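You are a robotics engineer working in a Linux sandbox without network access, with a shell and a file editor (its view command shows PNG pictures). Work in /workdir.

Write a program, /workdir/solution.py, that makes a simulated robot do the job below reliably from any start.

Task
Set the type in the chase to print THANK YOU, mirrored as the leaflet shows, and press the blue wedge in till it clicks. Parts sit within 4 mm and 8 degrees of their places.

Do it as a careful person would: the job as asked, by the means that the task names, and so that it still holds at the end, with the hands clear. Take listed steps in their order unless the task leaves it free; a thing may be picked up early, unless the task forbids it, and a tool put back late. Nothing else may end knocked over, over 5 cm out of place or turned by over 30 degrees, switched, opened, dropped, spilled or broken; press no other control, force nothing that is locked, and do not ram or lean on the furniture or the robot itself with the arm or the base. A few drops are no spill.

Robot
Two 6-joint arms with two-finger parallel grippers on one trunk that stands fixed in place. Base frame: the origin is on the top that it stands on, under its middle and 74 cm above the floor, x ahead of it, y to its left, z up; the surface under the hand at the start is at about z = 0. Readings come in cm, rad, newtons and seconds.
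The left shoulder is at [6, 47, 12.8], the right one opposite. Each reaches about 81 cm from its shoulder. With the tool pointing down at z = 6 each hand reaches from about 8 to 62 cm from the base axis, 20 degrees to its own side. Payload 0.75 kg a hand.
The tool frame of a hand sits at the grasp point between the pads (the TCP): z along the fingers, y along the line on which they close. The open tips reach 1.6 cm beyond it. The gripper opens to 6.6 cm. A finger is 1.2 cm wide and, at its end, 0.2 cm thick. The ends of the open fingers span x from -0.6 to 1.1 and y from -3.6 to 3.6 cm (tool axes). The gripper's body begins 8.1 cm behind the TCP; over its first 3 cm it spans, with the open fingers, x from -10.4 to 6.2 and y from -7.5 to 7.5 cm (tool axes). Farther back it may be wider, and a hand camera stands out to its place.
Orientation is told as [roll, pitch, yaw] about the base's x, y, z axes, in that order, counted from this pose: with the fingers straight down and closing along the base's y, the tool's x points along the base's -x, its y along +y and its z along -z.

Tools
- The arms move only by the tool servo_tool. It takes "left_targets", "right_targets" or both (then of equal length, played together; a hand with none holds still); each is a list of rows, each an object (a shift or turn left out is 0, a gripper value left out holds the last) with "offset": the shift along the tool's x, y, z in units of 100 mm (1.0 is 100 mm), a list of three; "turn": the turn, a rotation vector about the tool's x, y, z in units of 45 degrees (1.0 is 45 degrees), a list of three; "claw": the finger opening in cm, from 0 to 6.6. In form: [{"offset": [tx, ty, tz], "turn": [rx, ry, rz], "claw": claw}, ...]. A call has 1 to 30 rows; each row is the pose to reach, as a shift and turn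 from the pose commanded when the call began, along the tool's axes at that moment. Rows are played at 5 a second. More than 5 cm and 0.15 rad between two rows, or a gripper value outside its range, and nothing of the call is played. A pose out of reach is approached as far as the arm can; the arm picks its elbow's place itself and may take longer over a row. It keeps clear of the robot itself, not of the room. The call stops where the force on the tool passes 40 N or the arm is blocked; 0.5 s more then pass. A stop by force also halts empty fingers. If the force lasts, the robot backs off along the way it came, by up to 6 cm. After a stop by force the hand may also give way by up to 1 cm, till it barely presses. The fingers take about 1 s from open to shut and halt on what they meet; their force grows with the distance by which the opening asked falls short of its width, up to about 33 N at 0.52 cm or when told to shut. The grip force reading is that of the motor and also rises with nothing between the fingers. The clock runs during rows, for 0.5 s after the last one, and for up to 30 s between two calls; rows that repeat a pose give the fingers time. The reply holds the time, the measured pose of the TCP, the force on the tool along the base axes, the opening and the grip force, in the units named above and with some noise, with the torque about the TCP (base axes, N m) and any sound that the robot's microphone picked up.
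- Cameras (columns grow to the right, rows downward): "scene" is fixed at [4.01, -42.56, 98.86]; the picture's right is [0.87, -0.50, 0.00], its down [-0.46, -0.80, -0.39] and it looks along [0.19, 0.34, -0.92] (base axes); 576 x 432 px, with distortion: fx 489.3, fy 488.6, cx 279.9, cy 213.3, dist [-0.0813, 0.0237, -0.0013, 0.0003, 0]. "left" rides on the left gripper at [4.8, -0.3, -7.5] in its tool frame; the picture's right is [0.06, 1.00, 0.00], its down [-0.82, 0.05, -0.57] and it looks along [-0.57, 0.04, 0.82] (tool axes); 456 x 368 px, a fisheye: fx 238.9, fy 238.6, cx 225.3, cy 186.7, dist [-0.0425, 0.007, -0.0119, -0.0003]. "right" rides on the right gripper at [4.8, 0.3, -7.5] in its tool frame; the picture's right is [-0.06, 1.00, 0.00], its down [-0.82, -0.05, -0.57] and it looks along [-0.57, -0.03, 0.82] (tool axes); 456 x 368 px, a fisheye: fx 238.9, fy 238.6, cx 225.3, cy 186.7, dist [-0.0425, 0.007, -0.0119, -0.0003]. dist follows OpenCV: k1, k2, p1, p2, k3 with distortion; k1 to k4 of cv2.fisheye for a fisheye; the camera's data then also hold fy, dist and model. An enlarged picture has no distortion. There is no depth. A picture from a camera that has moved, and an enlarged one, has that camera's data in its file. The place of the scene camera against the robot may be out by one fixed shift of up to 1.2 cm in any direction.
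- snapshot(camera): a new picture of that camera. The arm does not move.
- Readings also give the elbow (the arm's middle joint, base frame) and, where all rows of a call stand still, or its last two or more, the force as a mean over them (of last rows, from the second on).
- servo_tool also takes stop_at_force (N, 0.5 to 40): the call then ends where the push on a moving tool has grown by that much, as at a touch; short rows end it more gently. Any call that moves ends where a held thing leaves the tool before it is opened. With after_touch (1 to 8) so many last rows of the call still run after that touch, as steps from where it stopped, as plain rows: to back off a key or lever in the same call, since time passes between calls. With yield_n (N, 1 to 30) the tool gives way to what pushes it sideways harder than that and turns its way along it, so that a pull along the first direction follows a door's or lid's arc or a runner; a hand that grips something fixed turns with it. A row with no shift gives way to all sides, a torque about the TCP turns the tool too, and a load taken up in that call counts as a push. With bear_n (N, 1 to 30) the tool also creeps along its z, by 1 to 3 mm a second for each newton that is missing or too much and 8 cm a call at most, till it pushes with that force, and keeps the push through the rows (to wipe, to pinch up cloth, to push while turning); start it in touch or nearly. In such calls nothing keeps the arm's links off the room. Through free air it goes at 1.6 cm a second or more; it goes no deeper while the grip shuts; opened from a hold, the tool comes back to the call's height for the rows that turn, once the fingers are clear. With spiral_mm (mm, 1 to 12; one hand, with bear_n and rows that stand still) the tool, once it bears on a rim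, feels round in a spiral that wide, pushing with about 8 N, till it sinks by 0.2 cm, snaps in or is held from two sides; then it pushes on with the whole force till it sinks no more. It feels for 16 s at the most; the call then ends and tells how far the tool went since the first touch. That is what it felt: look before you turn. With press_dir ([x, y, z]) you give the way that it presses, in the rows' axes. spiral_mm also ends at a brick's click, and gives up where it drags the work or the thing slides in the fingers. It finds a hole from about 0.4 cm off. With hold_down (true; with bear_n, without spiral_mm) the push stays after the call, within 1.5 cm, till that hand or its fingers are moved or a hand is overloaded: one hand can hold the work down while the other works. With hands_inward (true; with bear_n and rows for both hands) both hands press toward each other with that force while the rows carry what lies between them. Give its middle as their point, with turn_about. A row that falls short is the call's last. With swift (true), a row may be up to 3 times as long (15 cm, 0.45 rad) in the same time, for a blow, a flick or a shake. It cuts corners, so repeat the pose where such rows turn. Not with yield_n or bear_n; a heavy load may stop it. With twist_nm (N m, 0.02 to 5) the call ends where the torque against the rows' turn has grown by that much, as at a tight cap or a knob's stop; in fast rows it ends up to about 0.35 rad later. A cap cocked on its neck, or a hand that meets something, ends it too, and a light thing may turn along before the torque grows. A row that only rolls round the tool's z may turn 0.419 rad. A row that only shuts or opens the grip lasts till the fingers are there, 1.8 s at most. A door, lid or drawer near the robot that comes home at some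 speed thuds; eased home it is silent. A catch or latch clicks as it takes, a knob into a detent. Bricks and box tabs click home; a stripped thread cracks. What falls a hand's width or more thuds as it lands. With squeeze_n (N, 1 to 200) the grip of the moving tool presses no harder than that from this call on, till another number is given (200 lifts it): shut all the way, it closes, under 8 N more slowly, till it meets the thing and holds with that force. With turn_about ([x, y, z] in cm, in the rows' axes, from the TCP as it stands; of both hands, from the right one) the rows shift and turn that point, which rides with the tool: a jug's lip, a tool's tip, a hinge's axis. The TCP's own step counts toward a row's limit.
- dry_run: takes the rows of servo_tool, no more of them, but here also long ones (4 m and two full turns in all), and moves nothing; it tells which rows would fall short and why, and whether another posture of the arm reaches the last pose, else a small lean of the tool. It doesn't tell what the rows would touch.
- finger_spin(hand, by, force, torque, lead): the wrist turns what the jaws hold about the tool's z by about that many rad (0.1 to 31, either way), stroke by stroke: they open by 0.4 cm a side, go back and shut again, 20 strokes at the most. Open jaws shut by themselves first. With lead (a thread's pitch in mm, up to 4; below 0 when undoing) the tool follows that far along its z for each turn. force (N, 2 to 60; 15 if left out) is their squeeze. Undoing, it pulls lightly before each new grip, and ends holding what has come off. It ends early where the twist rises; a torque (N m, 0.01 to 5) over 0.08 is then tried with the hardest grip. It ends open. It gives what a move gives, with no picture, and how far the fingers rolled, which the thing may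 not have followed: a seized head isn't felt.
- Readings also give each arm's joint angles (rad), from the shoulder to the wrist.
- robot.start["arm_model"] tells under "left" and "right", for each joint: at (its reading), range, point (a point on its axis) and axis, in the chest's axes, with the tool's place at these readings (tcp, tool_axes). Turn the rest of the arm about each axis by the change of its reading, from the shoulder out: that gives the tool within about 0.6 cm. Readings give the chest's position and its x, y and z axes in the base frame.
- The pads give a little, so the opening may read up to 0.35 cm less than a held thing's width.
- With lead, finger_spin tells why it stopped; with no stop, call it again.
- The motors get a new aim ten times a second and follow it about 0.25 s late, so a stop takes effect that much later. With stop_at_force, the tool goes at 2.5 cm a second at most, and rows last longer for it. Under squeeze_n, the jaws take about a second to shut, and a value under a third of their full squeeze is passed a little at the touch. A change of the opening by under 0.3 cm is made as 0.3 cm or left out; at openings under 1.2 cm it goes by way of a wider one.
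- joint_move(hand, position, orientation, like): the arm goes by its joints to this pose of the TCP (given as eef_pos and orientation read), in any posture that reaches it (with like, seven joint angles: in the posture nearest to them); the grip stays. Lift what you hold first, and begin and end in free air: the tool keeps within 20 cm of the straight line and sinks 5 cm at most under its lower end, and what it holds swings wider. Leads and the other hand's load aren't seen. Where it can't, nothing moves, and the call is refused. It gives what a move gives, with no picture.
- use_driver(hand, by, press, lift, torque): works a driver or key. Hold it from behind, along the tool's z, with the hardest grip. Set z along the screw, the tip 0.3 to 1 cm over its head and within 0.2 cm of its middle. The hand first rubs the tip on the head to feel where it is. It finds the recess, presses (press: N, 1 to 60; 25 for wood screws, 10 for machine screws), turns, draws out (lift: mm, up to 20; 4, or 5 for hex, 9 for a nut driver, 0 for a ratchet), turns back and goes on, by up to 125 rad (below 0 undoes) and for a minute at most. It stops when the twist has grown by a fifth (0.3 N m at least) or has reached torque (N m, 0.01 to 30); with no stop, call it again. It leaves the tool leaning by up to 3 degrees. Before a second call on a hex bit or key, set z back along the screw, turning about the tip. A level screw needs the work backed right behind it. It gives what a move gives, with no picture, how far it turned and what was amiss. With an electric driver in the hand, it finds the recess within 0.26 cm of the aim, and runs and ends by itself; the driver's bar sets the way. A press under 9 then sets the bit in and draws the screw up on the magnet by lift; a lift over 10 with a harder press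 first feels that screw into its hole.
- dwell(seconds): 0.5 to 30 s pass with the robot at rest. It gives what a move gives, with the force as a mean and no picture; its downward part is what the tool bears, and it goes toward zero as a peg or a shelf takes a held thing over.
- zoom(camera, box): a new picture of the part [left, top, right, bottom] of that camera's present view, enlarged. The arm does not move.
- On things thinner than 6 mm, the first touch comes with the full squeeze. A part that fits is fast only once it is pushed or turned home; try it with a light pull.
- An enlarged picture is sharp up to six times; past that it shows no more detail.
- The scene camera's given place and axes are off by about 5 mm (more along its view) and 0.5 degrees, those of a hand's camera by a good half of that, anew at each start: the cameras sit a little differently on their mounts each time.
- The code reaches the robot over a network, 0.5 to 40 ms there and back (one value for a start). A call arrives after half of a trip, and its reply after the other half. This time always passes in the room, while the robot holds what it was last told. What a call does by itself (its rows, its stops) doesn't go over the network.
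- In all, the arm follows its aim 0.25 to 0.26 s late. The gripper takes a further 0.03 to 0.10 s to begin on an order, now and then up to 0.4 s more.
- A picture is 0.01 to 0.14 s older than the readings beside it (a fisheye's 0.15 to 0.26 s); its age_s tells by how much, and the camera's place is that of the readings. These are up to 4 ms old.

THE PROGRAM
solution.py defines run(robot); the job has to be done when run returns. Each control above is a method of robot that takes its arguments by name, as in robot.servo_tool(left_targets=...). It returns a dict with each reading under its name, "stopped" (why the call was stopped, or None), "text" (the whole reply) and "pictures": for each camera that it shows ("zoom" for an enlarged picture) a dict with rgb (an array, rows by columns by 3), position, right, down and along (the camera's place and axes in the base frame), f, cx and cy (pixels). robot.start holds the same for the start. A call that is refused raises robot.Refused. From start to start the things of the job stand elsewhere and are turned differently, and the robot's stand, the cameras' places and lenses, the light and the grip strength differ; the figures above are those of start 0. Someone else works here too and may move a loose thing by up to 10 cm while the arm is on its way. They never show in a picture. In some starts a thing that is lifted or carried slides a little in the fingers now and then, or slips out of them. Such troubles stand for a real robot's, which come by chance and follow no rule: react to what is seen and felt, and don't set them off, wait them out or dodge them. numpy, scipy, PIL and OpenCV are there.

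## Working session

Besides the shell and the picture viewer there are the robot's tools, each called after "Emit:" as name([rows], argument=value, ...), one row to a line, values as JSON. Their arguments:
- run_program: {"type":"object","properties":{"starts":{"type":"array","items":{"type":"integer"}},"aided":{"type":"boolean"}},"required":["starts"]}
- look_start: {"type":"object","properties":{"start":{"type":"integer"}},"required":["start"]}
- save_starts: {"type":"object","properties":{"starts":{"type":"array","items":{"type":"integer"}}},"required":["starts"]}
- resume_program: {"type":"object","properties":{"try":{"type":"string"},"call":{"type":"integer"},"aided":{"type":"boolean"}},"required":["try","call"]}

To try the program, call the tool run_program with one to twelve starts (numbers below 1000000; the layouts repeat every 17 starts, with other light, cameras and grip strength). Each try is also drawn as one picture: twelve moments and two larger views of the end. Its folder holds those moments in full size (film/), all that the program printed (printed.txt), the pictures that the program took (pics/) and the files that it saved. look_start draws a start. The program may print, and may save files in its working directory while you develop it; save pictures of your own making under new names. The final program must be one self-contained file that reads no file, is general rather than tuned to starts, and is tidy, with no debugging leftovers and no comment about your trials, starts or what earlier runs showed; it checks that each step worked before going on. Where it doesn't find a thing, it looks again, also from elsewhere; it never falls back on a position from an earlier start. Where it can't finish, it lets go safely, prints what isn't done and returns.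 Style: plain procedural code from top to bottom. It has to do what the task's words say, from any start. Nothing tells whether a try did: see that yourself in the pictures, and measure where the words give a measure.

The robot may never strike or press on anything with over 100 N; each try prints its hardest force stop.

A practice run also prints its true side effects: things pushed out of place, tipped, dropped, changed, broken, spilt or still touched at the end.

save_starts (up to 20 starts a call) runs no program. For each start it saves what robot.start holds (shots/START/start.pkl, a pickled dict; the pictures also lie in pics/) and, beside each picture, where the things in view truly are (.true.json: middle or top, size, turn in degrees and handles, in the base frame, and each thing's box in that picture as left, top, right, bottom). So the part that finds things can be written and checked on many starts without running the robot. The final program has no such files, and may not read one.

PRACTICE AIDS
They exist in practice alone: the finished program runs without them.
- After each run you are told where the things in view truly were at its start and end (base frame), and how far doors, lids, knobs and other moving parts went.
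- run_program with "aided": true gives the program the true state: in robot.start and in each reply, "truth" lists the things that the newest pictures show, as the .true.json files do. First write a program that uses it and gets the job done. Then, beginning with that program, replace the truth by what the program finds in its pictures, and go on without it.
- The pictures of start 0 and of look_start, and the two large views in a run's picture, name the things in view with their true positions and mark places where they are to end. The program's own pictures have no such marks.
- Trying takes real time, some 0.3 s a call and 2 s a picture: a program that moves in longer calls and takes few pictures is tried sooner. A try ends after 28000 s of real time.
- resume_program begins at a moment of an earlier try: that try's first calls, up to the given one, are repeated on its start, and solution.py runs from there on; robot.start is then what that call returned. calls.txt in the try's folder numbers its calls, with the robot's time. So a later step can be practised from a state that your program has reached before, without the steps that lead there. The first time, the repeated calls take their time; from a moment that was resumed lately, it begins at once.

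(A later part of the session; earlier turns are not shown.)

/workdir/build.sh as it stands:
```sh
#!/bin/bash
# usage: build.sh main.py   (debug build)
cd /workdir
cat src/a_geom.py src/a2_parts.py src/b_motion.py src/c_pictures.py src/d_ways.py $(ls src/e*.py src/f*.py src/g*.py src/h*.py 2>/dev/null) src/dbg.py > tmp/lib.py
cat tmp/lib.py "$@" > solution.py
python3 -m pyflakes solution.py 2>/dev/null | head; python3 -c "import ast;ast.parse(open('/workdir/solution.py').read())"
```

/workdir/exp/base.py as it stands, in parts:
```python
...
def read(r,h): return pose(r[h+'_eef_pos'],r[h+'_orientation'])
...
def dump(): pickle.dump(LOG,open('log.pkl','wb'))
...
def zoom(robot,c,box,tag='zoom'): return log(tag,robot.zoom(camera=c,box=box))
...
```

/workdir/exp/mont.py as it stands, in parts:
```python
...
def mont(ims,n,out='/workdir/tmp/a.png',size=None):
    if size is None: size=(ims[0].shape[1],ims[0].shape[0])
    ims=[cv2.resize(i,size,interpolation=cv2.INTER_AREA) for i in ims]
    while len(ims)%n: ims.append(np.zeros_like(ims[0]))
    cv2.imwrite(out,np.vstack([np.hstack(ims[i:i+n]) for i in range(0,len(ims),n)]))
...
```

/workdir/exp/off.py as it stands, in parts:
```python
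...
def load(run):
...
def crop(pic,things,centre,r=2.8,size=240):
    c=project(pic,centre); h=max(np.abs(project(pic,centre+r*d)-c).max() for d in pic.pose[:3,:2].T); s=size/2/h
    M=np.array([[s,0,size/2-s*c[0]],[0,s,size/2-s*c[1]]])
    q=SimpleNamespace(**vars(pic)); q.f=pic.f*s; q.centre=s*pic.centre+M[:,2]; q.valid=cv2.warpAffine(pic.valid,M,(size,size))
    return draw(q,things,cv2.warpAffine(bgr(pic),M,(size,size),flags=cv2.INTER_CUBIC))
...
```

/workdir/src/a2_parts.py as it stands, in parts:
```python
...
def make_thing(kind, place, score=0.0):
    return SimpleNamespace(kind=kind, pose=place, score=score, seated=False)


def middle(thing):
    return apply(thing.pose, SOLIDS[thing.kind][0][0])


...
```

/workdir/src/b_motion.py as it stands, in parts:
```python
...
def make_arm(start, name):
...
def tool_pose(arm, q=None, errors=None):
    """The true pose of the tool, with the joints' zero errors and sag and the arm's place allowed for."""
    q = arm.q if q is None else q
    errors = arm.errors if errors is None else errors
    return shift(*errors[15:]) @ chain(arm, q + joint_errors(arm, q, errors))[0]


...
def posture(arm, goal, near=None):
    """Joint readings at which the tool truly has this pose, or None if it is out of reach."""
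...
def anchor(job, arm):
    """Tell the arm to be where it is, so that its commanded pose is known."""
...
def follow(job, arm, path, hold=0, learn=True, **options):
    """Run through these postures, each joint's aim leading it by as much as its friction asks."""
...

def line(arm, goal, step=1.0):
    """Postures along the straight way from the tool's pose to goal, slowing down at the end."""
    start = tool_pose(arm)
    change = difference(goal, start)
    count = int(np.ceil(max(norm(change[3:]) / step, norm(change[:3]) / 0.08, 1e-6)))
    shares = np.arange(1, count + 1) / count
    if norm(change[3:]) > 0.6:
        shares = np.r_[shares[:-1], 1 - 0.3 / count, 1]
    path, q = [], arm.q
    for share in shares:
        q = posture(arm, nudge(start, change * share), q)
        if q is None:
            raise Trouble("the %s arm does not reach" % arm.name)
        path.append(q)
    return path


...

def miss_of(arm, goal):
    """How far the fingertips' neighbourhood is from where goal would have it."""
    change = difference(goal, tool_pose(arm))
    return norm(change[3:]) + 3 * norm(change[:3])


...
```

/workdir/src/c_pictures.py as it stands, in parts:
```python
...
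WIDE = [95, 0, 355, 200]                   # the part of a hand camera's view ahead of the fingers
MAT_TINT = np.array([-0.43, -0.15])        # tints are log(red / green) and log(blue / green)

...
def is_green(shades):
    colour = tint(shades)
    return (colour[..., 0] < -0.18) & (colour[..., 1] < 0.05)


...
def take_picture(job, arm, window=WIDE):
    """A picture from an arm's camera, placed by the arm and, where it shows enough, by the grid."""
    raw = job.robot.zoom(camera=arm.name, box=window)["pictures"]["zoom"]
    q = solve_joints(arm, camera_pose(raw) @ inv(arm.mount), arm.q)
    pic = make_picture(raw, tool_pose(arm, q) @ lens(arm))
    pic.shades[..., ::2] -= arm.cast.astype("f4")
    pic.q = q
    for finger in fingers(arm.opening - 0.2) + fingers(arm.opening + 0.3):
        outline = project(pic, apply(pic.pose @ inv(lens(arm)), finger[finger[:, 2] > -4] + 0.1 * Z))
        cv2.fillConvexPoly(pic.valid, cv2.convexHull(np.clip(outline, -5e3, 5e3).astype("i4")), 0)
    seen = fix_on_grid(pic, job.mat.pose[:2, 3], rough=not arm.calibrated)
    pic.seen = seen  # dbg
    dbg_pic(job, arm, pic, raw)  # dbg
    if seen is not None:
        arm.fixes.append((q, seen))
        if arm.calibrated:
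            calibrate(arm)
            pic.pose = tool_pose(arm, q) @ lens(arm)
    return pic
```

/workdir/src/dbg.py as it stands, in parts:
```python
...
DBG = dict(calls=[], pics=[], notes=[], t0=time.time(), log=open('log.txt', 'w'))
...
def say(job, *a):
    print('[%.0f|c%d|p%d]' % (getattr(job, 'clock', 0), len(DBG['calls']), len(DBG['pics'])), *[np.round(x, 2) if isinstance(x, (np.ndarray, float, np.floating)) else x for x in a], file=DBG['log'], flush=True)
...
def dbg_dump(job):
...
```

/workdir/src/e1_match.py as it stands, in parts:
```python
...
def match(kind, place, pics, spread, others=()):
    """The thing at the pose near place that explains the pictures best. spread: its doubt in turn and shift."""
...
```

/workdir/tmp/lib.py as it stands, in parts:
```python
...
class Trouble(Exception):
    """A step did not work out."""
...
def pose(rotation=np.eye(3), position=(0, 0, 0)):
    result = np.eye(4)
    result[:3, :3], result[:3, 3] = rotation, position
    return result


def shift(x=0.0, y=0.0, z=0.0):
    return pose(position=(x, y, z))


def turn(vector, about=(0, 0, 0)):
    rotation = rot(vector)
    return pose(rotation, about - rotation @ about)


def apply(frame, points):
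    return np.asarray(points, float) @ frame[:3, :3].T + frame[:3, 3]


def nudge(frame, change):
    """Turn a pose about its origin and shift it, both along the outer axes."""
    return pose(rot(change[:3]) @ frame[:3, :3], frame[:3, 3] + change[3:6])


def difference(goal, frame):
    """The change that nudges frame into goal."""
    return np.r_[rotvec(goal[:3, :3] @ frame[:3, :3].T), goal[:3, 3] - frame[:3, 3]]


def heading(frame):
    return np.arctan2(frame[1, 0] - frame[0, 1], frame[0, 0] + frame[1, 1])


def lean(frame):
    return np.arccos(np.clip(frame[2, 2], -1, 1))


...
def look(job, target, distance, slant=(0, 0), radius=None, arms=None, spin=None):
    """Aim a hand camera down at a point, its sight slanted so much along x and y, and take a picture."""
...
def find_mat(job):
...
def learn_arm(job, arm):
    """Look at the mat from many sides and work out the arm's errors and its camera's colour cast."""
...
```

```bash
cd /workdir; cat src/e1_match.py src/f_survey.py src/dbg.py exp/t_survey.py exp/off.py
```

```text
# ---------------------------------------------------------------- matching things to pictures

def arc(x, y, radius, first, last):
    return [(x + radius * np.cos(a), y + radius * np.sin(a)) for a in np.radians(np.linspace(first, last, 12))]


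def glyph(kind):
    """The ink on a block, mirrored as type is, at 50 pixels to the cm."""
    a = WIDTH[kind] / 2 - 0.25
    b = a - 0.21
    strokes = {
        "T": [[(-2, 1.04), (2, 1.04)], [(0, 1), (0, -2)]],
        "H": [[(-b, 2), (-b, -2)], [(b, 2), (b, -2)], [(-b, 0), (b, 0)]],
        "A": [[(-b - 0.1, -1.6), (0, 1.45), (b + 0.1, -1.6)], [(-0.5, -0.45), (0.5, -0.45)]],
        "N": [[(-b, 2), (-b, -1.3), (b, 1.3), (b, -2)]],
        "K": [[(b, 2), (b, -2)], [(-b - 0.2, 1.5), (b, -0.3)], [(0.25, 0.2), (-b - 0.2, -1.5)]],
        "Y": [[(-b - 0.15, 1.5), (0, -0.1), (b + 0.15, 1.5)], [(0, -0.1), (0, -2)]],
        "O": [arc(0, 1.04 - b, b, 0, 180) + arc(0, b - 1.04, b, 180, 360) + [(b, 1.04 - b)]],
        "U": [[(-b, 2)] + arc(0, b - 1.04, b, 180, 360) + [(b, 2)]],
        "L": [[(b, 2), (b, -2)], [(-2, -1.04), (2, -1.04)]],
        "E": [[(b, 2), (b, -2)], [(-2, -1.04), (2, -1.04)], [(-2, 1.04), (2, 1.04)], [(-0.4, 0), (b, 0)]],
        "V": [[(-b - 0.1, 1.6), (0, -1.45), (b + 0.1, 1.6)]],
        "heart": [arc(0.49, 0.5, 0.53, -40, 155) + arc(-0.49, 0.5, 0.53, 25, 220) + [(0, -1.02)]],
        "blank": [[(-b, -1), (b, -1), (b, 1), (-b, 1)]]}[kind]
    ink = np.zeros((201, 201), "u1")
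    strokes = [np.round(np.array(stroke) * 50 + 100).astype("i4") for stroke in strokes]
    if kind in ("heart", "blank"):
        cv2.fillPoly(ink, strokes, 1)
    else:
        cv2.polylines(ink, strokes, False, 1, 20)
        reach = np.abs(np.arange(-100, 101) / 50)
        ink *= (reach <= a) & (reach[:, None] <= 1.25)
    return ink.astype("f4")


def ink_at(kind, points, blur):
    return sample(cv2.GaussianBlur(glyph(kind), (0, 0), 50 * blur), points[:, :2] * 50 + 100)


def edges(solid, pitch):
    """Points along a box's edges, each with the edge's direction and the normals of its two faces."""
    centre, half = solid
    counts = np.ceil(2 * half / pitch).astype(int)
    rows = np.array([np.roll([((2 * i + 1) / count - 1, a, b), X, a * Y, b * Z], axis, axis=1)
                     for axis, count in enumerate(counts) for i, a, b in product(range(count), (-1, 1), (-1, 1))])
    rows[:, 0] = centre + half * rows[:, 0]
    return rows


def faces(solid):
    """Points on a box's faces, each with the face's normal."""
    centre, half = solid
    rows = np.array([np.roll([(side, a, b), side * X], axis, axis=1) for axis, side in product(range(3), (-1, 1))
                     for a, b in product(*[np.linspace(-0.7, 0.7, 3 + int(size)) for size in np.roll(half, -axis)[1:]])])
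    rows[:, 0] = centre + half * rows[:, 0]
    return rows


def looks_of(kind):
    """What a thing shows: edges, faces of a tint and, on type, the ink."""
    solids = SOLIDS[kind][1:2] if kind == "chase" else SOLIDS[kind]
    looks = SimpleNamespace(
        edges=np.vstack([edges((centre, half - 0.025), min(0.6, half[0] / 3.5)) for centre, half in solids]),
        paint=np.vstack([faces(solid) for solid in solids]), tint=TINTS.get(kind, TINTS["wood"]),
        face=np.zeros((0, 3)), ink=np.zeros(0))
    if kind == "chase":
        pocket = edges(box((0, 0, WALL / 2 - 0.06), (*POCKET, WALL - 0.12)), 0.6)
        pocket[:, 2:] = Z
        looks.edges = np.vstack([looks.edges, pocket, edges(box((0, 0, (WALL - FLOOR) / 2), (*RIM, WALL + FLOOR)), 0.6)])
    if kind in WIDTH:
        half = np.array([WIDTH[kind], LENGTH]) / 2
        margin = [((*(half - 0.13) * side, SHOULDER), Z) for side in product((-1, 0, 1), (-1, 1))]
        looks.paint = np.vstack([looks.paint[looks.paint[:, 1, 2] < 1], margin])
        looks.face = lattice((0, 0), half - 0.06, 0.13, (SHOULDER + FACE) / 2).reshape(-1, 3)
        looks.ink = ink_at(kind, looks.face, 0.06)
    return looks


TINTS = {"wood": (0.2, -0.36), "bar": (0.42, -0.26), "wedge": (-0.45, 0.48), "chase": (1.0, -0.02)}
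LOOKS = {kind: looks_of(kind) for kind in list(WIDTH) + ["bar", "wedge", "chase"]}


def hidden(points, eye, solids):
    """Which points lie behind one of the boxes."""
    frames, halves = solids
    start = (frames[:, :3, :3] @ eye + frames[:, :3, 3])[:, None]
    along = (points - eye) @ frames[:, :3, :3].transpose(0, 2, 1) + 1e-9
    one, two = [(side * (halves[:, None] - 0.06) - start) / along for side in (-1, 1)]
    entry, leaving = np.minimum(one, two).max(axis=2), np.maximum(one, two).min(axis=2)
    return ((entry < leaving) & (entry < 1 - 0.25 / norm(along, axis=2)) & (leaving > 0)).any(axis=0)


def shades_at(pic, places, points):
    """The picture's shades at these points of a thing, for each of its poses."""
    views = (inv(pic.pose) @ places).astype("f4")
    local = points.astype("f4") @ views[:, :3, :3].transpose(0, 2, 1) + views[:, None, :3, 3]
    return sample(pic.shades, local[..., :2] / local[..., 2:] * pic.f + pic.centre.astype("f4"))


def correlation(values, patterns):
    values, patterns = values - values.mean(axis=-1, keepdims=True), patterns - patterns.mean(axis=0)
    spread = np.sqrt((values ** 2).sum(axis=-1, keepdims=True) + 0.05 ** 2 * len(patterns))
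    return values / spread @ (patterns / (norm(patterns, axis=0) + 1e-6))


def likeness(shades, colour):
    off = (tint(shades) - np.float32(colour)) / (0.12 + 0.25 * norm(colour))
    return 1 / (1 + (off ** 2).sum(axis=-1) ** 2)


def sightings(kind, place, pics, others):
    """For each picture, the points of a thing at this pose that are not covered in it."""
    looks, others = LOOKS[kind], list(others) + [make_thing(kind, place)] * (kind == "chase")
    solids = solids_of(others)
    result = []
    for pic in pics:
        def shown(points):
            points = apply(place, points)
            inside = sample(pic.valid, project(pic, points)) > 0
            return inside & ~hidden(points, pic.pose[:3, 3], solids) if others and inside.any() else inside

        eye = apply(inv(place), pic.pose[:3, 3])
        lines, paint = [rows[shown(rows[:, 0])] for rows in (looks.edges, looks.paint)]
        across = np.cross(lines[:, 1], eye - lines[:, 0])
        facing = np.clip(2.5 * (eye[2] - FACE) / norm(eye - FACE * Z) - 0.4, 0, 1)
        face = shown(looks.face)
        if len(lines) > 0.15 * len(looks.edges):
            result.append(SimpleNamespace(
                pic=pic, edges=lines, across=across / norm(across, axis=1)[:, None], paint=paint,
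                face=looks.face[face], ink=looks.ink[face], pixel=norm(eye) / pic.f,
                facing=facing * face.mean() if face.sum() > 0.4 * len(face) else 0))
    return result


def rate(kind, places, seen, reach):
    """For each pose a score, and how well the edges, the tint and the ink are borne out."""
    edge, length, paint, area, ink = np.full((5, len(places)), 1e-6)
    for view in seen:
        eyes = (inv(places) @ view.pic.pose)[:, :3, 3]

        def cosines(rows):
            return (np.einsum("nk,pjk->jnp", eyes, rows[:, 1:]) - np.einsum("pk,pjk->jp", rows[:, 0], rows[:, 1:])[:, None]) / (
                norm(eyes[0] - rows[:, 0], axis=1))

        along, first, second = cosines(view.edges)
        weight = np.clip(np.maximum(first, second) / 0.15, 0, 1) * np.sqrt(np.clip(1 - along ** 2, 0, 1))
        one, two = [shades_at(view.pic, places, view.edges[:, 0] + side * max(reach, view.pixel) * view.across) for side in (-1, 1)]
        step = np.abs(one - two).max(axis=-1)
        edge += (weight * step / (step + 0.15)).sum(axis=1)
        length += weight.sum(axis=1)
        weight = np.clip(cosines(view.paint)[0] - 0.1, 0, 0.5)
        paint += (weight * likeness(shades_at(view.pic, places, view.paint[:, 0]), LOOKS[kind].tint)).sum(axis=1)
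        area += weight.sum(axis=1)
        if view.facing:
            ink -= view.facing * correlation(shades_at(view.pic, places, view.face)[..., 1], view.ink)
    facing = sum(view.facing for view in seen)
    ink /= max(facing, 1e-3)
    gain = (edge - 0.3 * length) / (0.4 * max(1, sum(len(view.edges) for view in seen)))
    return gain + 0.3 * paint / area + min(1, facing) * (ink - 0.4), edge / length, paint / area, ink


def match(kind, place, pics, spread, others=()):
    """The thing at the pose near place that explains the pictures best. spread: its doubt in turn and shift."""
    random = np.random.default_rng(0)
    hub = shift(*SOLIDS[kind][0][0])
    spread = np.array(spread, float)
    mean, scatter = np.zeros(6), np.eye(6)

    def poses(samples):
        places = np.tile(place @ hub, (len(samples), 1, 1))
        places[:, :3, :3] = Rotation.from_rotvec(samples[:, :3] * spread[:3]).as_matrix() @ places[:, :3, :3]
        places[:, :3, 3] += samples[:, 3:] * spread[3:]
        return places @ inv(hub)

    coarse = max(0.06, 0.6 * spread[3:].max(), 0.4 * norm(SOLIDS[kind][0][1]) * spread[:3].max())
    for i, reach in enumerate(np.geomspace(coarse, 0.035, 16)):
        if i % 5 == 0:
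            seen = sightings(kind, poses(mean[None])[0], pics, others)
        samples = mean + random.normal(size=(100, 6)) @ np.linalg.cholesky(scatter).T
        best = samples[np.argsort(0.003 * (samples ** 2).sum(axis=1) - rate(kind, poses(samples), seen, reach)[0])[:14]]
        scatter = 0.35 * scatter + 0.65 * (best - mean).T @ (best - mean) / len(best) + 1e-5 * np.eye(6)
        mean = best.mean(axis=0)
    return judge(kind, poses(mean[None])[0], pics, others)


def judge(kind, place, pics, others=()):
    thing, seen = make_thing(kind, place), sightings(kind, place, pics, others)
    thing.score, thing.edge, thing.paint, thing.ink = [value[0] for value in rate(kind, place[None], seen, 0.07)]
    thing.facing, thing.views = sum(view.facing for view in seen), len(seen)
    return thing


# ---------------------------------------------------------------- the first look round

def mat_fit(pics, centre, reach, pitch):
    """The place near centre, in steps of pitch, at which the mat's outline fits the green best."""
    points = lattice(centre, MAT_SIZE / 2 + reach, 0.5, MAT_TOP)
    votes = np.zeros(points.shape[:2], "f4")
    for pic in pics:
        shades, valid = from_above(pic, points)
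        votes += valid * (is_green(shades) - 1.0 * (tint(shades)[..., 0] > 0.07))
    outline = np.ones((2 * MAT_SIZE + 1).astype(int), "f4")
    fits = cv2.matchTemplate(np.clip(votes, -1, 1), outline, cv2.TM_CCORR)[::int(2 * pitch), ::int(2 * pitch)]
    return centre - reach + pitch * np.array(np.unravel_index(fits.argmax(), fits.shape))


def find_mat(job):
    for arm in job.arms:
        park(job, arm)
    height, width = job.robot.start["pictures"]["scene"]["rgb"].shape[:2]
    raw = job.robot.zoom(camera="scene", box=[0, 0, width, height])["pictures"]["zoom"]
    pic = make_picture(raw, camera_pose(raw))
    dbg_pic(job, None, pic, raw)  # dbg
    job.mat.pose = shift(*mat_fit([pic], np.array([32.0, 0.0]), np.array([22, 40]), 0.5))
    job.leaflet.pose = job.mat.pose @ shift(MAT_SIZE[0] / 2 + 3) @ turn(-Z * np.pi / 2) @ turn(-X * LEAFLET_LEAN)
    job.fixtures += [job.mat, job.leaflet]


LEAFLET_LEAN = 0.47


def learn_arm(job, arm):
    """Look at the mat from many sides and work out the arm's errors and its camera's colour cast."""
    centre, side = job.mat.pose[:2, 3], np.sign(arm.points[1, 1])
    end = centre[1] + side * (MAT_SIZE[1] / 2 - 7)
    inner = side * min(side * end - 4, max(side * centre[1], abs(arm.points[1, 1]) - 46))
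    pics = []
    for i in range(20):
        if i >= 9 and len(arm.fixes) >= 8:
            break
        target = np.array([centre[0] + 5 * np.cos(2.1 * i) - 1, inner + (end - inner) * (i % 9) / 8, MAT_TOP])
        slant = (0.1, 0.6, 0.35)[i % 3] * np.array([np.cos(2.4 * i), np.sin(2.4 * i)])
        pics.append(look(job, target, (22, 25, 27)[i % 3], slant, arms=[arm], spin=1.1 * i - 2))
    pics = [pic for pic in pics if pic]
    if len(arm.fixes) < 5:
        raise Trouble("the %s camera does not make out the mat" % arm.name)
    calibrate(arm, whole=True)
    arm.cast = np.median(np.vstack([tint(pic.shades)[is_green(pic.shades)] for pic in pics]), axis=0) - MAT_TINT
    for pic in pics:
        pic.shades[..., ::2] -= arm.cast.astype("f4")
        pic.pose = tool_pose(arm, pic.q) @ lens(arm)
    offset = centre - mat_fit(pics, centre, np.array([6, 6]), GRID)
    arm.errors[15:] += offset
    for pic in pics:
        pic.pose = shift(*offset) @ pic.pose
    arm.calibrated = True
    say(job, arm.name, len(arm.fixes), "of", len(pics), "errors", arm.errors[:12] * 57.3, arm.errors[12:], "cast", arm.cast, "offset", offset)  # dbg
    return pics


def survey(job):
    """Pictures from above of the mat and the table round it."""
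    pics = []
    spots = lattice(job.mat.pose[:2, 3], (15, 33), 1, 2)[1::14, 1::16]
    spots[:, 1::2] = spots[::-1, 1::2]
    spots = spots.transpose(1, 0, 2).reshape(-1, 3)
    for arm in job.arms:
        if not arm.calibrated:
            pics += learn_arm(job, arm)
        side = np.sign(arm.points[1, 1])
        own = [spot for spot in spots[::int(side)] if (spot[1] > 0) == (side > 0)]
        pics += [look(job, spot, 23, arms=[arm], spin=np.pi * (spot[0] > job.mat.pose[0, 3] + 5)) for spot in own]
    return [pic for pic in pics if pic]


import pickle, time
DBG = dict(calls=[], pics=[], notes=[], t0=time.time(), log=open('log.txt', 'w'))
def dbg_reply(job, reply):
    job.clock = reply['clock']
    DBG['calls'].append({k: v for k, v in reply.items() if k not in ('pictures', 'text', 'truth')})
    if 'truth' in reply: job.truth = reply['truth']
    extra = [l for l in reply['text'].split('\n') if not l.startswith(('clock', 'left_', 'right_', 'chest', 'left joints', 'right joints', 'stops so'))]
    if extra: say(job, '  reply:', extra)
def say(job, *a):
    print('[%.0f|c%d|p%d]' % (getattr(job, 'clock', 0), len(DBG['calls']), len(DBG['pics'])), *[np.round(x, 2) if isinstance(x, (np.ndarray, float, np.floating)) else x for x in a], file=DBG['log'], flush=True)
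def dbg_pic(job, arm, pic, raw):
    pic.index = len(DBG['pics'])
    DBG['pics'].append(dict(arm=arm.name if arm else None, opening=arm.opening if arm else None, pic=pic, lens=lens(arm) if arm else None,
        raw={k: v for k, v in raw.items() if k != 'rgb'}, png=cv2.imencode('.png', np.ascontiguousarray(raw['rgb']))[1], clock=getattr(job, 'clock', 0),
        mount=arm.mount.copy() if arm else None, held=getattr(arm, 'held', None) and (arm.held.kind, arm.grip.copy()), tag=getattr(job, 'tag', ''),
        things=[(t.kind, t.pose.copy(), t.seated) for t in getattr(job, 'things', [])]))
def dbg_dump(job):
    DBG['log'].close(); DBG['log'] = None
    DBG['start'] = {k: v for k, v in job.robot.start.items() if k != 'pictures'}
    DBG['job'] = {k: v for k, v in vars(job).items() if k not in ('robot', 'pics')}
    for p in DBG['pics']:
        pic = p.pop('pic')
        p['attrs'] = {k: v for k, v in vars(pic).items() if k not in ('shades', 'valid')}
        p['valid'] = cv2.imencode('.png', pic.valid)[1]
        rgb = cv2.imdecode(p['png'], 1)
        p['cast'] = (np.log(cv2.GaussianBlur(rgb.astype('f4'), (0, 0), 0.8) + 10) - pic.shades)[5, 5]
    pickle.dump(DBG, open('log.pkl', 'wb'))
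    print('real time %.0f cpu %.0f' % (time.time() - DBG['t0'], time.process_time()))
np.set_printoptions(precision=2, suppress=True, linewidth=200)


def start_job(robot):
    job = SimpleNamespace(robot=robot, heard=0, things=[], mat=make_thing("mat", shift(30)), leaflet=make_thing("leaflet", shift(60)))
    job.arms = [make_arm(robot.start, name) for name in ("left", "right")]
    job.fixtures = [make_thing("trunk", shift())] + [make_thing("stand", shift(*arm.points[0, :2])) for arm in job.arms]
    for arm in job.arms:
        anchor(job, arm)
    return job


def run(robot):
    job = start_job(robot)
    try:
        find_mat(job)
        say(job, 'mat', job.mat.pose[:2, 3])
        job.pics = survey(job)
    finally:
        dbg_dump(job)
import sys, pickle, os, time
os.chdir('/workdir/tmp')
src=open('/workdir/tmp/lib.py').read().replace("open('log.txt', 'w')","sys.stdout")
exec(compile(src,'/workdir/tmp/lib.py','exec'))
os.chdir('/workdir')
sys.path.insert(0,'/workdir/exp')
from mont import mont
def load(run):
    import glob
    L=pickle.load(open(glob.glob('/workdir/runs/%s*/log.pkl'%run)[0],'rb'))
    pics=[]
    for p in L['pics']:
        rgb=cv2.imdecode(p['png'],1)
        pic=make_picture(dict(p['raw'],rgb=rgb),np.eye(4))
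        vars(pic).update(p['attrs']); pic.valid=cv2.imdecode(p['valid'],0); pic.shades-=p['cast']; pic.rgb=rgb; pic.info=p
        pics.append(pic)
    job=SimpleNamespace(**L['job'])
    return L,job,pics
def bgr(pic): return np.ascontiguousarray(pic.rgb[...,::-1])
def draw(pic,things,im=None,scale=1):
    im=bgr(pic).copy() if im is None else im
    if scale!=1: im=cv2.resize(im,None,fx=scale,fy=scale,interpolation=cv2.INTER_CUBIC)
    P=lambda t,x:(project(pic,apply(t.pose,x))+.5)*scale-.5
    for t in things:
        if t.kind not in LOOKS: continue
        for v in sightings(t.kind,t.pose,[pic],[]):
            for p in P(t,v.edges[(np.einsum('pjk,pk->pj',v.edges[:,2:],apply(inv(t.pose),pic.pose[:3,3])-v.edges[:,0]).max(1)>0),0]): cv2.circle(im,tuple((p*16).astype(int)),12,(0,255,255),-1,cv2.LINE_AA,4)
            if t.kind in WIDTH and v.facing:
                for c in cv2.findContours(glyph(t.kind).astype('u1'),cv2.RETR_LIST,cv2.CHAIN_APPROX_SIMPLE)[0]:
                    x=np.c_[(c[:,0]-100)/50,np.full(len(c),FACE)]
                    cv2.polylines(im,[(P(t,x)*16).astype('i4')],True,(255,255,0),1,cv2.LINE_AA,4)
    return im
def crop(pic,things,centre,r=2.8,size=240):
    c=project(pic,centre); h=max(np.abs(project(pic,centre+r*d)-c).max() for d in pic.pose[:3,:2].T); s=size/2/h
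    M=np.array([[s,0,size/2-s*c[0]],[0,s,size/2-s*c[1]]])
    q=SimpleNamespace(**vars(pic)); q.f=pic.f*s; q.centre=s*pic.centre+M[:,2]; q.valid=cv2.warpAffine(pic.valid,M,(size,size))
    return draw(q,things,cv2.warpAffine(bgr(pic),M,(size,size),flags=cv2.INTER_CUBIC))
def label(im,s): cv2.putText(im,s,(2,12),0,0.42,(255,255,255),1,cv2.LINE_AA); return im
def kind_of(name):
    n=name.split()
    return n[1].upper() if n[0]=='letter' else {'heart':'heart','walnut':'bar','blue':'wedge','steel':'chase'}.get(n[0])
def truth_of(L,job):
    """true things in the job's world frame"""
    T={}
    for t in list(L['start'].get('truth',[]))+list(getattr(job,'truth',None) or []): T[(t['name'],tuple(t['centre']))]=t
    T=list(T.values()); m=[t for t in T if 'board' in t['name']][0]
    off=np.r_[job.mat.pose[:2,3]-m['centre'][:2],0]
    out=[SimpleNamespace(kind=kind_of(t['name']),c=np.array(t['centre'])+off,yaw=t['yaw'],tilt=t['tilt']) for t in T if kind_of(t['name'])]
    for k,d,y in (('V',(-9.5,13.5),-86),('L',(-3.3,-13.5),-176),('E',(-9.5,-25.9),1)):
        if not any(t.kind==k for t in out): out.append(SimpleNamespace(kind=k,c=np.r_[job.mat.pose[:2,3]+d,2],yaw=y,tilt=0))
    return out
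SURV=['010_start0','010_start4']+['011_start%d'%i for i in (18,20,22,24,25,26,29,30,31,33)]
```

View /workdir/start0/pics/000_scene.png

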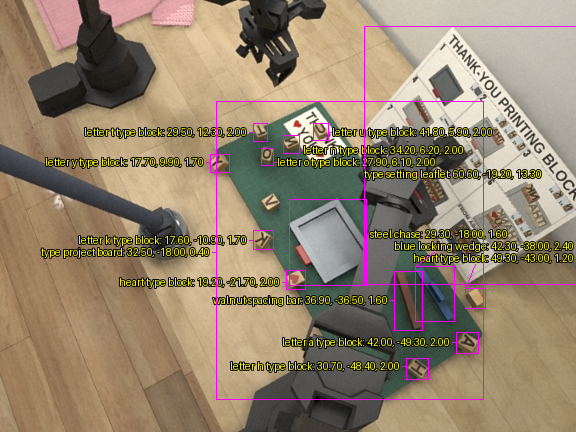

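```bash
cd /workdir; ls shots; ls runs/011_start18 runs/011_start18/pics | head -30; cat exp/mont.py; python3 - <<'E'
import json
for s in (0,):
    d=json.load(open(f'shots/{s}/pics/000_scene.true.json'))
    for t in (d if isinstance(d,list) else d['things']): print(t)
E
```

```text
0
1
10
11
12
13
14
15
16
2
3
4
5
6
7
8
9
runs/011_start18:
calls.txt
film
film.png
log.pkl
log.txt
pics
printed.txt
solution.py

runs/011_start18/pics:
000_left.json
000_left.png
000_right.json
000_right.png
000_scene.json
000_scene.png
006_zoom.json
006_zoom.png
011_zoom.json
011_zoom.png
016_zoom.json
016_zoom.png
020_zoom.json
020_zoom.png
023_zoom.json
023_zoom.png
027_zoom.json
027_zoom.png
036_zoom.json
import cv2, numpy as np, sys, glob
def mont(ims,n,out='/workdir/tmp/a.png',size=None):
    if size is None: size=(ims[0].shape[1],ims[0].shape[0])
    ims=[cv2.resize(i,size,interpolation=cv2.INTER_AREA) for i in ims]
    while len(ims)%n: ims.append(np.zeros_like(ims[0]))
    cv2.imwrite(out,np.vstack([np.hstack(ims[i:i+n]) for i in range(0,len(ims),n)]))
if __name__=='__main__':
    n=int(sys.argv[1]); s=int(sys.argv[2])
    mont([cv2.imread(f) for f in sys.argv[3:]],n,size=(s,s))
{'name': 'letter t type block', 'centre': [29.5, 12.3, 2.0], 'size': [2.2, 3.0, 2.3], 'yaw': 176.0, 'tilt': 0, 'foot_top_z': [0.8, 3.1], 'box': [253, 123, 267, 141]}
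{'name': 'letter h type block', 'centre': [30.7, -48.4, 2.0], 'size': [2.3, 3.0, 2.3], 'yaw': -157.0, 'tilt': 0, 'foot_top_z': [0.8, 3.1], 'box': [406, 358, 428, 379]}
{'name': 'letter a type block', 'centre': [42.0, -49.3, 2.0], 'size': [2.5, 3.0, 2.3], 'yaw': -153.0, 'tilt': 0, 'foot_top_z': [0.8, 3.1], 'box': [456, 332, 478, 353]}
{'name': 'letter n type block', 'centre': [34.2, 6.2, 2.0], 'size': [2.4, 3.0, 2.3], 'yaw': -92.0, 'tilt': 0, 'foot_top_z': [0.8, 3.1], 'box': [283, 135, 299, 153]}
{'name': 'letter k type block', 'centre': [17.6, -10.9, 1.7], 'size': [2.4, 3.0, 2.3], 'yaw': -68.0, 'tilt': 21, 'foot_top_z': [0.0, 3.5], 'box': [253, 230, 273, 249]}
{'name': 'heart type block', 'centre': [49.3, -43.0, 1.2], 'size': [2.5, 3.0, 2.3], 'yaw': 112.0, 'tilt': 90, 'foot_top_z': [0.0, 2.5], 'box': [465, 288, 485, 308]}
{'name': 'letter y type block', 'centre': [17.7, 9.9, 1.7], 'size': [2.5, 3.0, 2.3], 'yaw': -90.0, 'tilt': 30, 'foot_top_z': [0.0, 3.5], 'box': [210, 154, 229, 172]}
{'name': 'letter o type block', 'centre': [27.9, 6.1, 2.0], 'size': [2.2, 3.0, 2.3], 'yaw': 138.0, 'tilt': 0, 'foot_top_z': [0.8, 3.1], 'box': [261, 148, 273, 165]}
{'name': 'letter u type block', 'centre': [41.8, 5.9, 2.0], 'size': [2.2, 3.0, 2.3], 'yaw': -4.0, 'tilt': 0, 'foot_top_z': [0.8, 3.1], 'box': [313, 123, 328, 140]}
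{'name': 'heart type block', 'centre': [19.2, -21.7, 2.0], 'size': [2.5, 3.0, 2.3], 'yaw': 90.0, 'tilt': 0, 'foot_top_z': [0.8, 3.1], 'box': [286, 270, 305, 289]}
{'name': 'walnut spacing bar', 'centre': [36.9, -36.5, 1.6], 'size': [11.8, 1.6, 1.6], 'yaw': -107.0, 'tilt': 0, 'foot_top_z': [0.8, 2.4], 'box': [394, 271, 422, 330]}
{'name': 'blue locking wedge', 'centre': [42.3, -38.0, 2.4], 'size': [11.8, 1.6, 3.2], 'yaw': -92.0, 'tilt': 0, 'foot_top_z': [0.8, 4.0], 'box': [415, 266, 454, 321]}
{'name': 'steel chase', 'centre': [29.3, -18.0, 1.6], 'size': [14.8, 13.5, 1.5], 'yaw': -90.0, 'tilt': 0, 'foot_top_z': [0.8, 2.3], 'box': [289, 199, 366, 285]}
{'name': 'type project board', 'centre': [32.5, -18.0, 0.4], 'size': [64.0, 28.0, 0.8], 'yaw': -90.0, 'tilt': 0, 'foot_top_z': [0.0, 0.8], 'box': [216, 101, 483, 399]}
{'name': 'letter l type block', 'centre': [29.2, -31.5, 2.0], 'size': [2.0, 3.0, 2.3], 'yaw': -176.0, 'tilt': 0, 'foot_top_z': [0.8, 3.1]}
{'name': 'type setting leaflet', 'centre': [60.6, -19.2, 13.3], 'size': [42.0, 19.3, 26.5], 'yaw': -93.0, 'tilt': 0, 'foot_top_z': [0.0, 26.5], 'box': [364, 26, 583, 284]}
```

```bash
cd /workdir; head -20 runs/011_start18/calls.txt | cut -c1-200; cat runs/011_start18/printed.txt | head; cat runs/011_start18/log.txt | head -20; python3 - <<'E'
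import pickle
s=pickle.load(open('/workdir/shots/0/start.pkl','rb'))
m=s['arm_model']['right']
for k in m: print(k,m[k])
E
```

```text
1 0.8 s joint_move
2 1.5 s joint_move
3 6.0 s servo_tool
4 10.6 s servo_tool
5 10.6 s zoom
6 10.7 s dry_run
7 15.6 s servo_tool
8 16.6 s servo_tool
9 16.6 s zoom
10 16.7 s dry_run
11 21.6 s servo_tool
12 23.5 s servo_tool
13 23.5 s zoom
14 23.6 s dry_run
15 26.7 s servo_tool
16 26.7 s zoom
17 26.9 s dry_run
18 30.4 s servo_tool
19 30.4 s zoom
20 30.6 s dry_run
real time 200 cpu 7
[11|c4|p1] mat [ 33.  -13.5]
[64|c18|p10] left 9 of 9 errors [-1.77  0.07  0.04  5.51 -0.81  1.99  0.14 -0.19  0.06 -0.28  0.06 -0.03] [-0.42  0.13  0.44  0.35 -0.03] cast [0.12 0.01] offset [0. 0.]
[158|c43|p25] right 9 of 9 errors [ 1.03 -0.27 -0.33 -3.46  0.65 -0.04 -0.32 -0.34  0.25  0.06 -0.24 -0.  ] [-0.24  0.01 -0.06  0.63 -0.11] cast [0.13 0.03] offset [0. 0.]
at [0.69499, 0.07837, 0.0, 1.49854, 0.00227, 1.57603, 0.6915]
range [[-3.05433, 3.05433], [-1.81514, 1.22173], [0.0, 0.0], [0.03491, 3.10669], [-3.05433, 3.05433], [-1.8326, 2.19911], [-3.05433, 3.05433]]
point [[6.0, -47.0, -4.8], [6.0, -47.0, 0.0], [6.0, -47.0, 0.0], [12.36, -41.7, 29.45], [27.72, -28.89, 29.32], [35.4, -22.48, 29.26], [35.3, -22.54, 18.79]]
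axis [[0.0, 0.0, 1.0], [-0.6404, 0.768, 0.0], [0.0, 0.0, 0.0], [-0.6404, 0.768, 0.0], [0.768, 0.6404, -0.006], [-0.6404, 0.7681, 0.0023], [-0.0102, -0.0054, -0.9999]]
slides [False, False, False, False, False, False, False]
tcp [35.21, -22.59, 9.29]
tool_axes [[-1.0, -0.0027, 0.0094], [-0.0028, 1.0, -0.0054], [-0.0094, -0.0054, -0.9999]]
```

```bash
cd /workdir; python3 - <<'E'
import re
p='src/c_pictures.py'; s=open(p).read()
s=s.replace("MAT_TINT = np.array([-0.43, -0.15]) ","MAT_TINT = np.array([-0.32, -0.135])").replace("colour[..., 0] < -0.18","colour[..., 0] < -0.15")
open(p,'w').write(s)
p='src/e1_match.py'; s=open(p).read()
s=s.replace('TINTS = {"wood": (0.2, -0.36), "bar": (0.42, -0.26), "wedge": (-0.45, 0.48), "chase": (1.0, -0.02)}','TINTS = {"wood": (0.15, -0.28), "bar": (0.32, -0.22), "wedge": (-0.39, 0.35), "chase": (0.8, -0.08)}')
open(p,'w').write(s)
p='src/b_motion.py'; s=open(p).read()
a=s.index("def line(arm, goal"); b=s.index("def miss_of")
s=s[:a]+'''def line(arm, goals, step=1.0, near=None):
    """Postures along straight ways through these poses of the tool, slowing down at each."""
    path = [arm.q if near is None else near]
    start = tool_pose(arm, path[0])
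    for goal in goals:
        change = difference(goal, start)
        count = int(np.ceil(max(norm(change[3:]) / step, norm(change[:3]) / (0.08 * min(1, 2 * step)), 1e-6)))
        for share in np.r_[np.arange(1, count), count - 0.3, count] / count:
            path.append(posture(arm, nudge(start, change * share), path[-1]))
            if path[-1] is None:
                raise Trouble("the %s arm does not reach" % arm.name)
        start = goal
    return path[1:]


def glide(job, arm, *goals, step=1.0, **options):
    return follow(job, arm, line(arm, goals, step), **options)


'''+s[b:]
open(p,'w').write(s)
p='src/dbg.py'; s=open(p).read()
s+='''
class Counter:
    def __init__(self, robot, n=0): self.robot, self.n, self.start, self.Refused = robot, n, robot.start, robot.Refused
    def __getattr__(self, name):
        def call(**k):
            self.n += 1
            return getattr(self.robot, name)(**k)
        return call
def checkpoint(job, name):
    state = {k: v for k, v in vars(job).items() if k != 'robot'}
    pickle.dump((job.robot.n, state), open('ck_%s.pkl' % name, 'wb'))
    say(job, 'CHECKPOINT', name, 'call', job.robot.n)
def restore(robot, path):
    n, state = pickle.load(open(path, 'rb'))
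    return SimpleNamespace(robot=Counter(robot, n), **state)
def true_things(job):
    out = []
    m = job.true_mat
    for t in job.truth:
        n = t['name'].split()
        k = n[1].upper() if n[0] == 'letter' else {'heart': 'heart', 'walnut': 'bar', 'blue': 'wedge', 'steel': 'chase'}.get(n[0])
        if k: out.append(SimpleNamespace(kind=k, c=np.array(t['centre']) + np.r_[job.mat.pose[:2, 3] - m, 0], yaw=t['yaw'], tilt=t['tilt'], z=t['foot_top_z']))
    return out
def say_truth(job, thing):
    if not hasattr(job, 'true_mat'): return
    c = apply(thing.pose, (0, {'chase': -0.65}.get(thing.kind, 0), {'bar': .8, 'wedge': 1.6, 'chase': .45}.get(thing.kind, 1.15)))
    ts = [t for t in true_things(job) if t.kind == thing.kind]
    t = min(ts, key=lambda t: norm(t.c - c)) if ts else None
    say(job, '    est', thing.kind, c, 'yaw %.1f lean %.1f' % (np.degrees(heading(thing.pose)), np.degrees(lean(thing.pose))), *(['| true', t.c, t.yaw, t.tilt, t.z, 'err', c - t.c] if t else []))
'''
s=s.replace("    pic.index = len(DBG['pics'])\n","    pic.index = len(DBG['pics'])\n")
s=s.replace("if k not in ('robot', 'pics')}","if k not in ('robot', 'pics', 'recent')}")
open(p,'w').write(s)
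p='src/c_pictures.py'; s=open(p).read()
s=s.replace('''    raw = job.robot.zoom(camera=arm.name, box=window)["pictures"]["zoom"]
''','''    reply = job.robot.zoom(camera=arm.name, box=window)
    raw = reply["pictures"]["zoom"]
    if 'truth' in reply: job.truth = reply['truth']  # dbg
''')
open(p,'w').write(s)
E
cat > exp/t_phys0.py <<'E'


def start_job(robot):
    job = SimpleNamespace(robot=Counter(robot), heard=0, things=[], mat=make_thing("mat", shift(30)), leaflet=make_thing("leaflet", shift(60)))
    job.arms = [make_arm(robot.start, name) for name in ("left", "right")]
    job.fixtures = [make_thing("trunk", shift())] + [make_thing("stand", shift(*arm.points[0, :2])) for arm in job.arms]
    for arm in job.arms:
        anchor(job, arm)
    return job


def run(robot):
    job = start_job(robot)
    try:
        job.truth = robot.start['truth']
        job.true_mat = np.array([t for t in job.truth if 'board' in t['name']][0]['centre'][:2])
        find_mat(job)
        for t in true_things(job):
            p = shift(*t.c) @ turn(Z * np.radians(t.yaw)) @ shift(0, {'chase': 0.65}.get(t.kind, 0), -{'bar': .8, 'wedge': 1.6, 'chase': .45}.get(t.kind, 1.15))
            job.things.append(make_thing(t.kind, p))
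        arm = job.arms[1]
        learn_arm(job, arm)
        for th in job.things:
            if th.kind in ('chase', 'wedge', 'bar', 'H', 'A', 'K') or (th.kind == 'heart' and th.pose[0, 3] < 30):
                r = 9 if th.kind == 'chase' else 7 if th.kind in ('bar', 'wedge') else 3.5
                pics = [look(job, middle(th) * (1, 1, 0) + 2 * Z, 18 if r > 4 else 15, s, radius=r, arms=[arm]) for s in ((0.4, 0.3), (-0.2, -0.4))]
                pics = [p for p in pics if p]
                sp = [0.03, 0.03, 0.06, 0.4, 0.4, 0.1] if th.kind != 'K' else [.3, .3, .1, .4, .4, .3]
                m = match(th.kind, th.pose, pics, sp, [o for o in job.things if o is not th])
                m = match(th.kind, m.pose, pics, [0.01, 0.01, 0.01, 0.08, 0.08, 0.08], [o for o in job.things if o is not th])
                th.pose = m.pose
                say(job, th.kind, m.score, m.edge, m.paint, m.ink)
                say_truth(job, th)
        checkpoint(job, 'a')
    finally:
        dbg_dump(job)
E
./build.sh exp/t_phys0.py
```

```text
(no output)
```

Emit:
run_program(starts=[0], aided=true)

```text
start 0: the program ran to its end; ended at 146 s after 87 calls; force stops 0; side effects: none; picture: runs/012_start0/film.png
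truly, at the start (base frame, cm): letter t type block middle [29.5, 12.3, 2.0], turned 176.0 degrees; letter h type block middle [30.7, -48.4, 2.0], turned -157.0 degrees; letter a type block middle [42.0, -49.3, 2.0], turned -153.0 degrees; letter n type block middle [34.2, 6.2, 2.0], turned -92.0 degrees; letter k type block middle [17.6, -10.9, 1.7], turned -68.0 degrees; heart type block middle [49.3, -43.0, 1.2], turned 112.0 degrees; letter y type block middle [17.7, 9.9, 1.7], turned -90.0 degrees; letter o type block middle [27.9, 6.1, 2.0], turned 138.0 degrees; letter u type block middle [41.8, 5.9, 2.0], turned -4.0 degrees; heart type block middle [19.2, -21.7, 2.0], turned 90.0 degrees; walnut spacing bar middle [36.9, -36.5, 1.6], turned -107.0 degrees; blue locking wedge middle [42.3, -38.0, 2.4], turned -92.0 degrees; steel chase middle [29.3, -18.0, 1.6], turned -90.0 degrees; type project board middle [32.5, -18.0, 0.4], turned -90.0 degrees; letter l type block middle [29.2, -31.5, 2.0], turned -176.0 degrees; type setting leaflet middle [60.6, -19.2, 13.3], turned -93.0 degrees
truly, at the end (base frame, cm): letter t type block middle [29.5, 12.3, 2.0], turned 176.0 degrees; letter h type block middle [30.7, -48.4, 2.0], turned -157.0 degrees; letter a type block middle [42.0, -49.3, 2.0], turned -153.0 degrees; letter n type block middle [34.2, 6.2, 2.0], turned -92.0 degrees; letter k type block middle [17.6, -10.9, 1.7], turned -68.0 degrees; heart type block middle [49.3, -43.0, 1.2], turned 112.0 degrees; letter y type block middle [17.7, 9.9, 1.7], turned -90.0 degrees; letter o type block middle [27.9, 6.1, 2.0], turned 138.0 degrees; letter u type block middle [41.8, 5.9, 2.0], turned -4.0 degrees; heart type block middle [19.2, -21.7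, 2.0], turned 90.0 degrees; walnut spacing bar middle [36.9, -36.5, 1.6], turned -107.0 degrees; blue locking wedge middle [42.3, -38.0, 2.4], turned -92.0 degrees; steel chase middle [29.3, -18.0, 1.6], turned -90.0 degrees; type project board middle [32.5, -18.0, 0.4], turned -90.0 degrees; letter l type block middle [29.2, -31.5, 2.0], turned -176.0 degrees; letter v type block middle [23.0, -4.5, 2.0], turned -86.0 degrees
real time 102 cpu 8
```

```bash
cd /workdir; cat runs/012_start0/log.txt; ls runs/012_start0; tail -2 runs/012_start0/calls.txt
```

```text
[64|c18|p10] right 9 of 9 errors [ 0.54  0.14 -0.77 -1.51  2.18  2.39 -0.11 -0.53  0.23 -0.2  -0.2   0.04] [ 0.02 -0.07 -0.23  1.1   0.53] cast [0.   0.01] offset [2. 0.]
[74|c21|p12] H 1.29 0.74 0.98 0.8
[74|c21|p12]     est H [ 31.17 -47.86   1.82] yaw -156.6 lean 0.5 | true [ 31.2 -47.9   2. ] -157.0 0 [0.8, 3.1] err [-0.03  0.04 -0.18]
[86|c24|p14] A 1.32 0.74 0.96 0.83
[86|c24|p14]     est A [ 42.48 -48.75   1.81] yaw -153.3 lean 0.5 | true [ 42.5 -48.8   2. ] -153.0 0 [0.8, 3.1] err [-0.02  0.05 -0.19]
[100|c28|p16] K 1.23 0.7 0.97 0.83
[100|c28|p16]     est K [ 18.08 -10.23   1.83] yaw -67.3 lean 20.0 | true [ 18.1 -10.4   1.7] -68.0 21 [0.0, 3.5] err [-0.02  0.17  0.13]
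[113|c32|p18] heart 1.4 0.76 0.98 0.85
[113|c32|p18]     est heart [ 19.65 -21.07   2.02] yaw 90.3 lean 0.3 | true [ 19.7 -21.2   2. ] 90.0 0 [0.8, 3.1] err [-0.05  0.13  0.02]
[125|c35|p20] bar 0.91 0.75 0.97 0.0
[125|c35|p20]     est bar [ 37.39 -35.92   1.58] yaw -106.7 lean 1.4 | true [ 37.4 -36.    1.6] -107.0 0 [0.8, 2.4] err [-0.01  0.08 -0.02]
[133|c37|p22] wedge 0.75 0.62 0.92 0.0
[133|c37|p22]     est wedge [ 42.76 -37.47   2.1 ] yaw -92.1 lean 0.8 | true [ 42.8 -37.5   2.4] -92.0 0 [0.8, 4.0] err [-0.04  0.03 -0.3 ]
[146|c40|p24] chase 1.07 0.7 0.79 0.0
[146|c40|p24]     est chase [ 29.86 -17.42   1.59] yaw -90.0 lean 0.5 | true [ 29.8 -17.5   1.6] -90.0 0 [0.8, 2.3] err [ 0.06  0.08 -0.01]
[146|c40|p24] CHECKPOINT a call 87
calls.txt
ck_a.pkl
film
film.png
log.pkl
log.txt
pics
printed.txt
solution.py
86 146.0 s servo_tool
87 146.1 s zoom
```

```bash
cd /workdir; export OMP_NUM_THREADS=1 OPENBLAS_NUM_THREADS=1; python3 - <<'E'
exec(open('/workdir/exp/off.py').read())
L,job,pics=load('012_start0')
T={t.kind:t for t in job.things}
ims=[crop(pics[i],[T['wedge']],middle(T['wedge']),7,480) for i in (20,21)]+[crop(pics[i],[T['H']],middle(T['H']),3,480) for i in (10,11)]
mont(ims,2)
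print([getattr(p,'grid',None) for p in pics[10:]])
for p in pics[10:]:
    if p.seen is not None: print(difference(p.seen,p.pose)*[57,57,57,1,1,1])
E
```

```text
[(np.float64(0.5920365535248042), np.float64(0.0013477721467711815), 3064), (np.float64(0.5759922555663117), np.float64(0.003035872718129412), 2066), (np.float64(0.5552645364064955), np.float64(0.0025481441402602214), 1909), (np.float64(0.5257226849583537), np.float64(0.0041027081381927845), 2041), (np.float64(0.6153388822829964), np.float64(0.0027481703012157783), 1682), (np.float64(0.4929078014184397), np.float64(0.006055716589588132), 1410), (np.float64(0.5044074436826641), np.float64(0.0024765562902747604), 2042), (np.float64(0.52), np.float64(0.0030661641382828397), 2175), (np.float64(0.9676258992805755), np.float64(0.000362637726062027), 4448), (np.float64(0.9657142857142857), np.float64(0.00032789446038532), 4725), (np.float64(0.896152643102909), np.float64(0.000569572894165818), 3197), (np.float64(0.9848484848484849), np.float64(0.00033804657560557313), 3696), (np.float64(0.9908155767817781), np.float64(0.00028513238909223733), 2722), (np.float64(0.9640035118525022), np.float64(0.0003535669602280068), 2278)]
[-0.08 -0.04 -0.04  0.03  0.03  0.01]
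[ 0.02 -0.   -0.08  0.02 -0.07 -0.01]
[-0.11 -0.2  -0.04 -0.01  0.03 -0.02]
[-0.03 -0.06 -0.04  0.   -0.    0.  ]
[-0.4  -0.2  -0.04 -0.05  0.01 -0.1 ]
[ 0.02 -0.07  0.02 -0.01 -0.03 -0.01]
```

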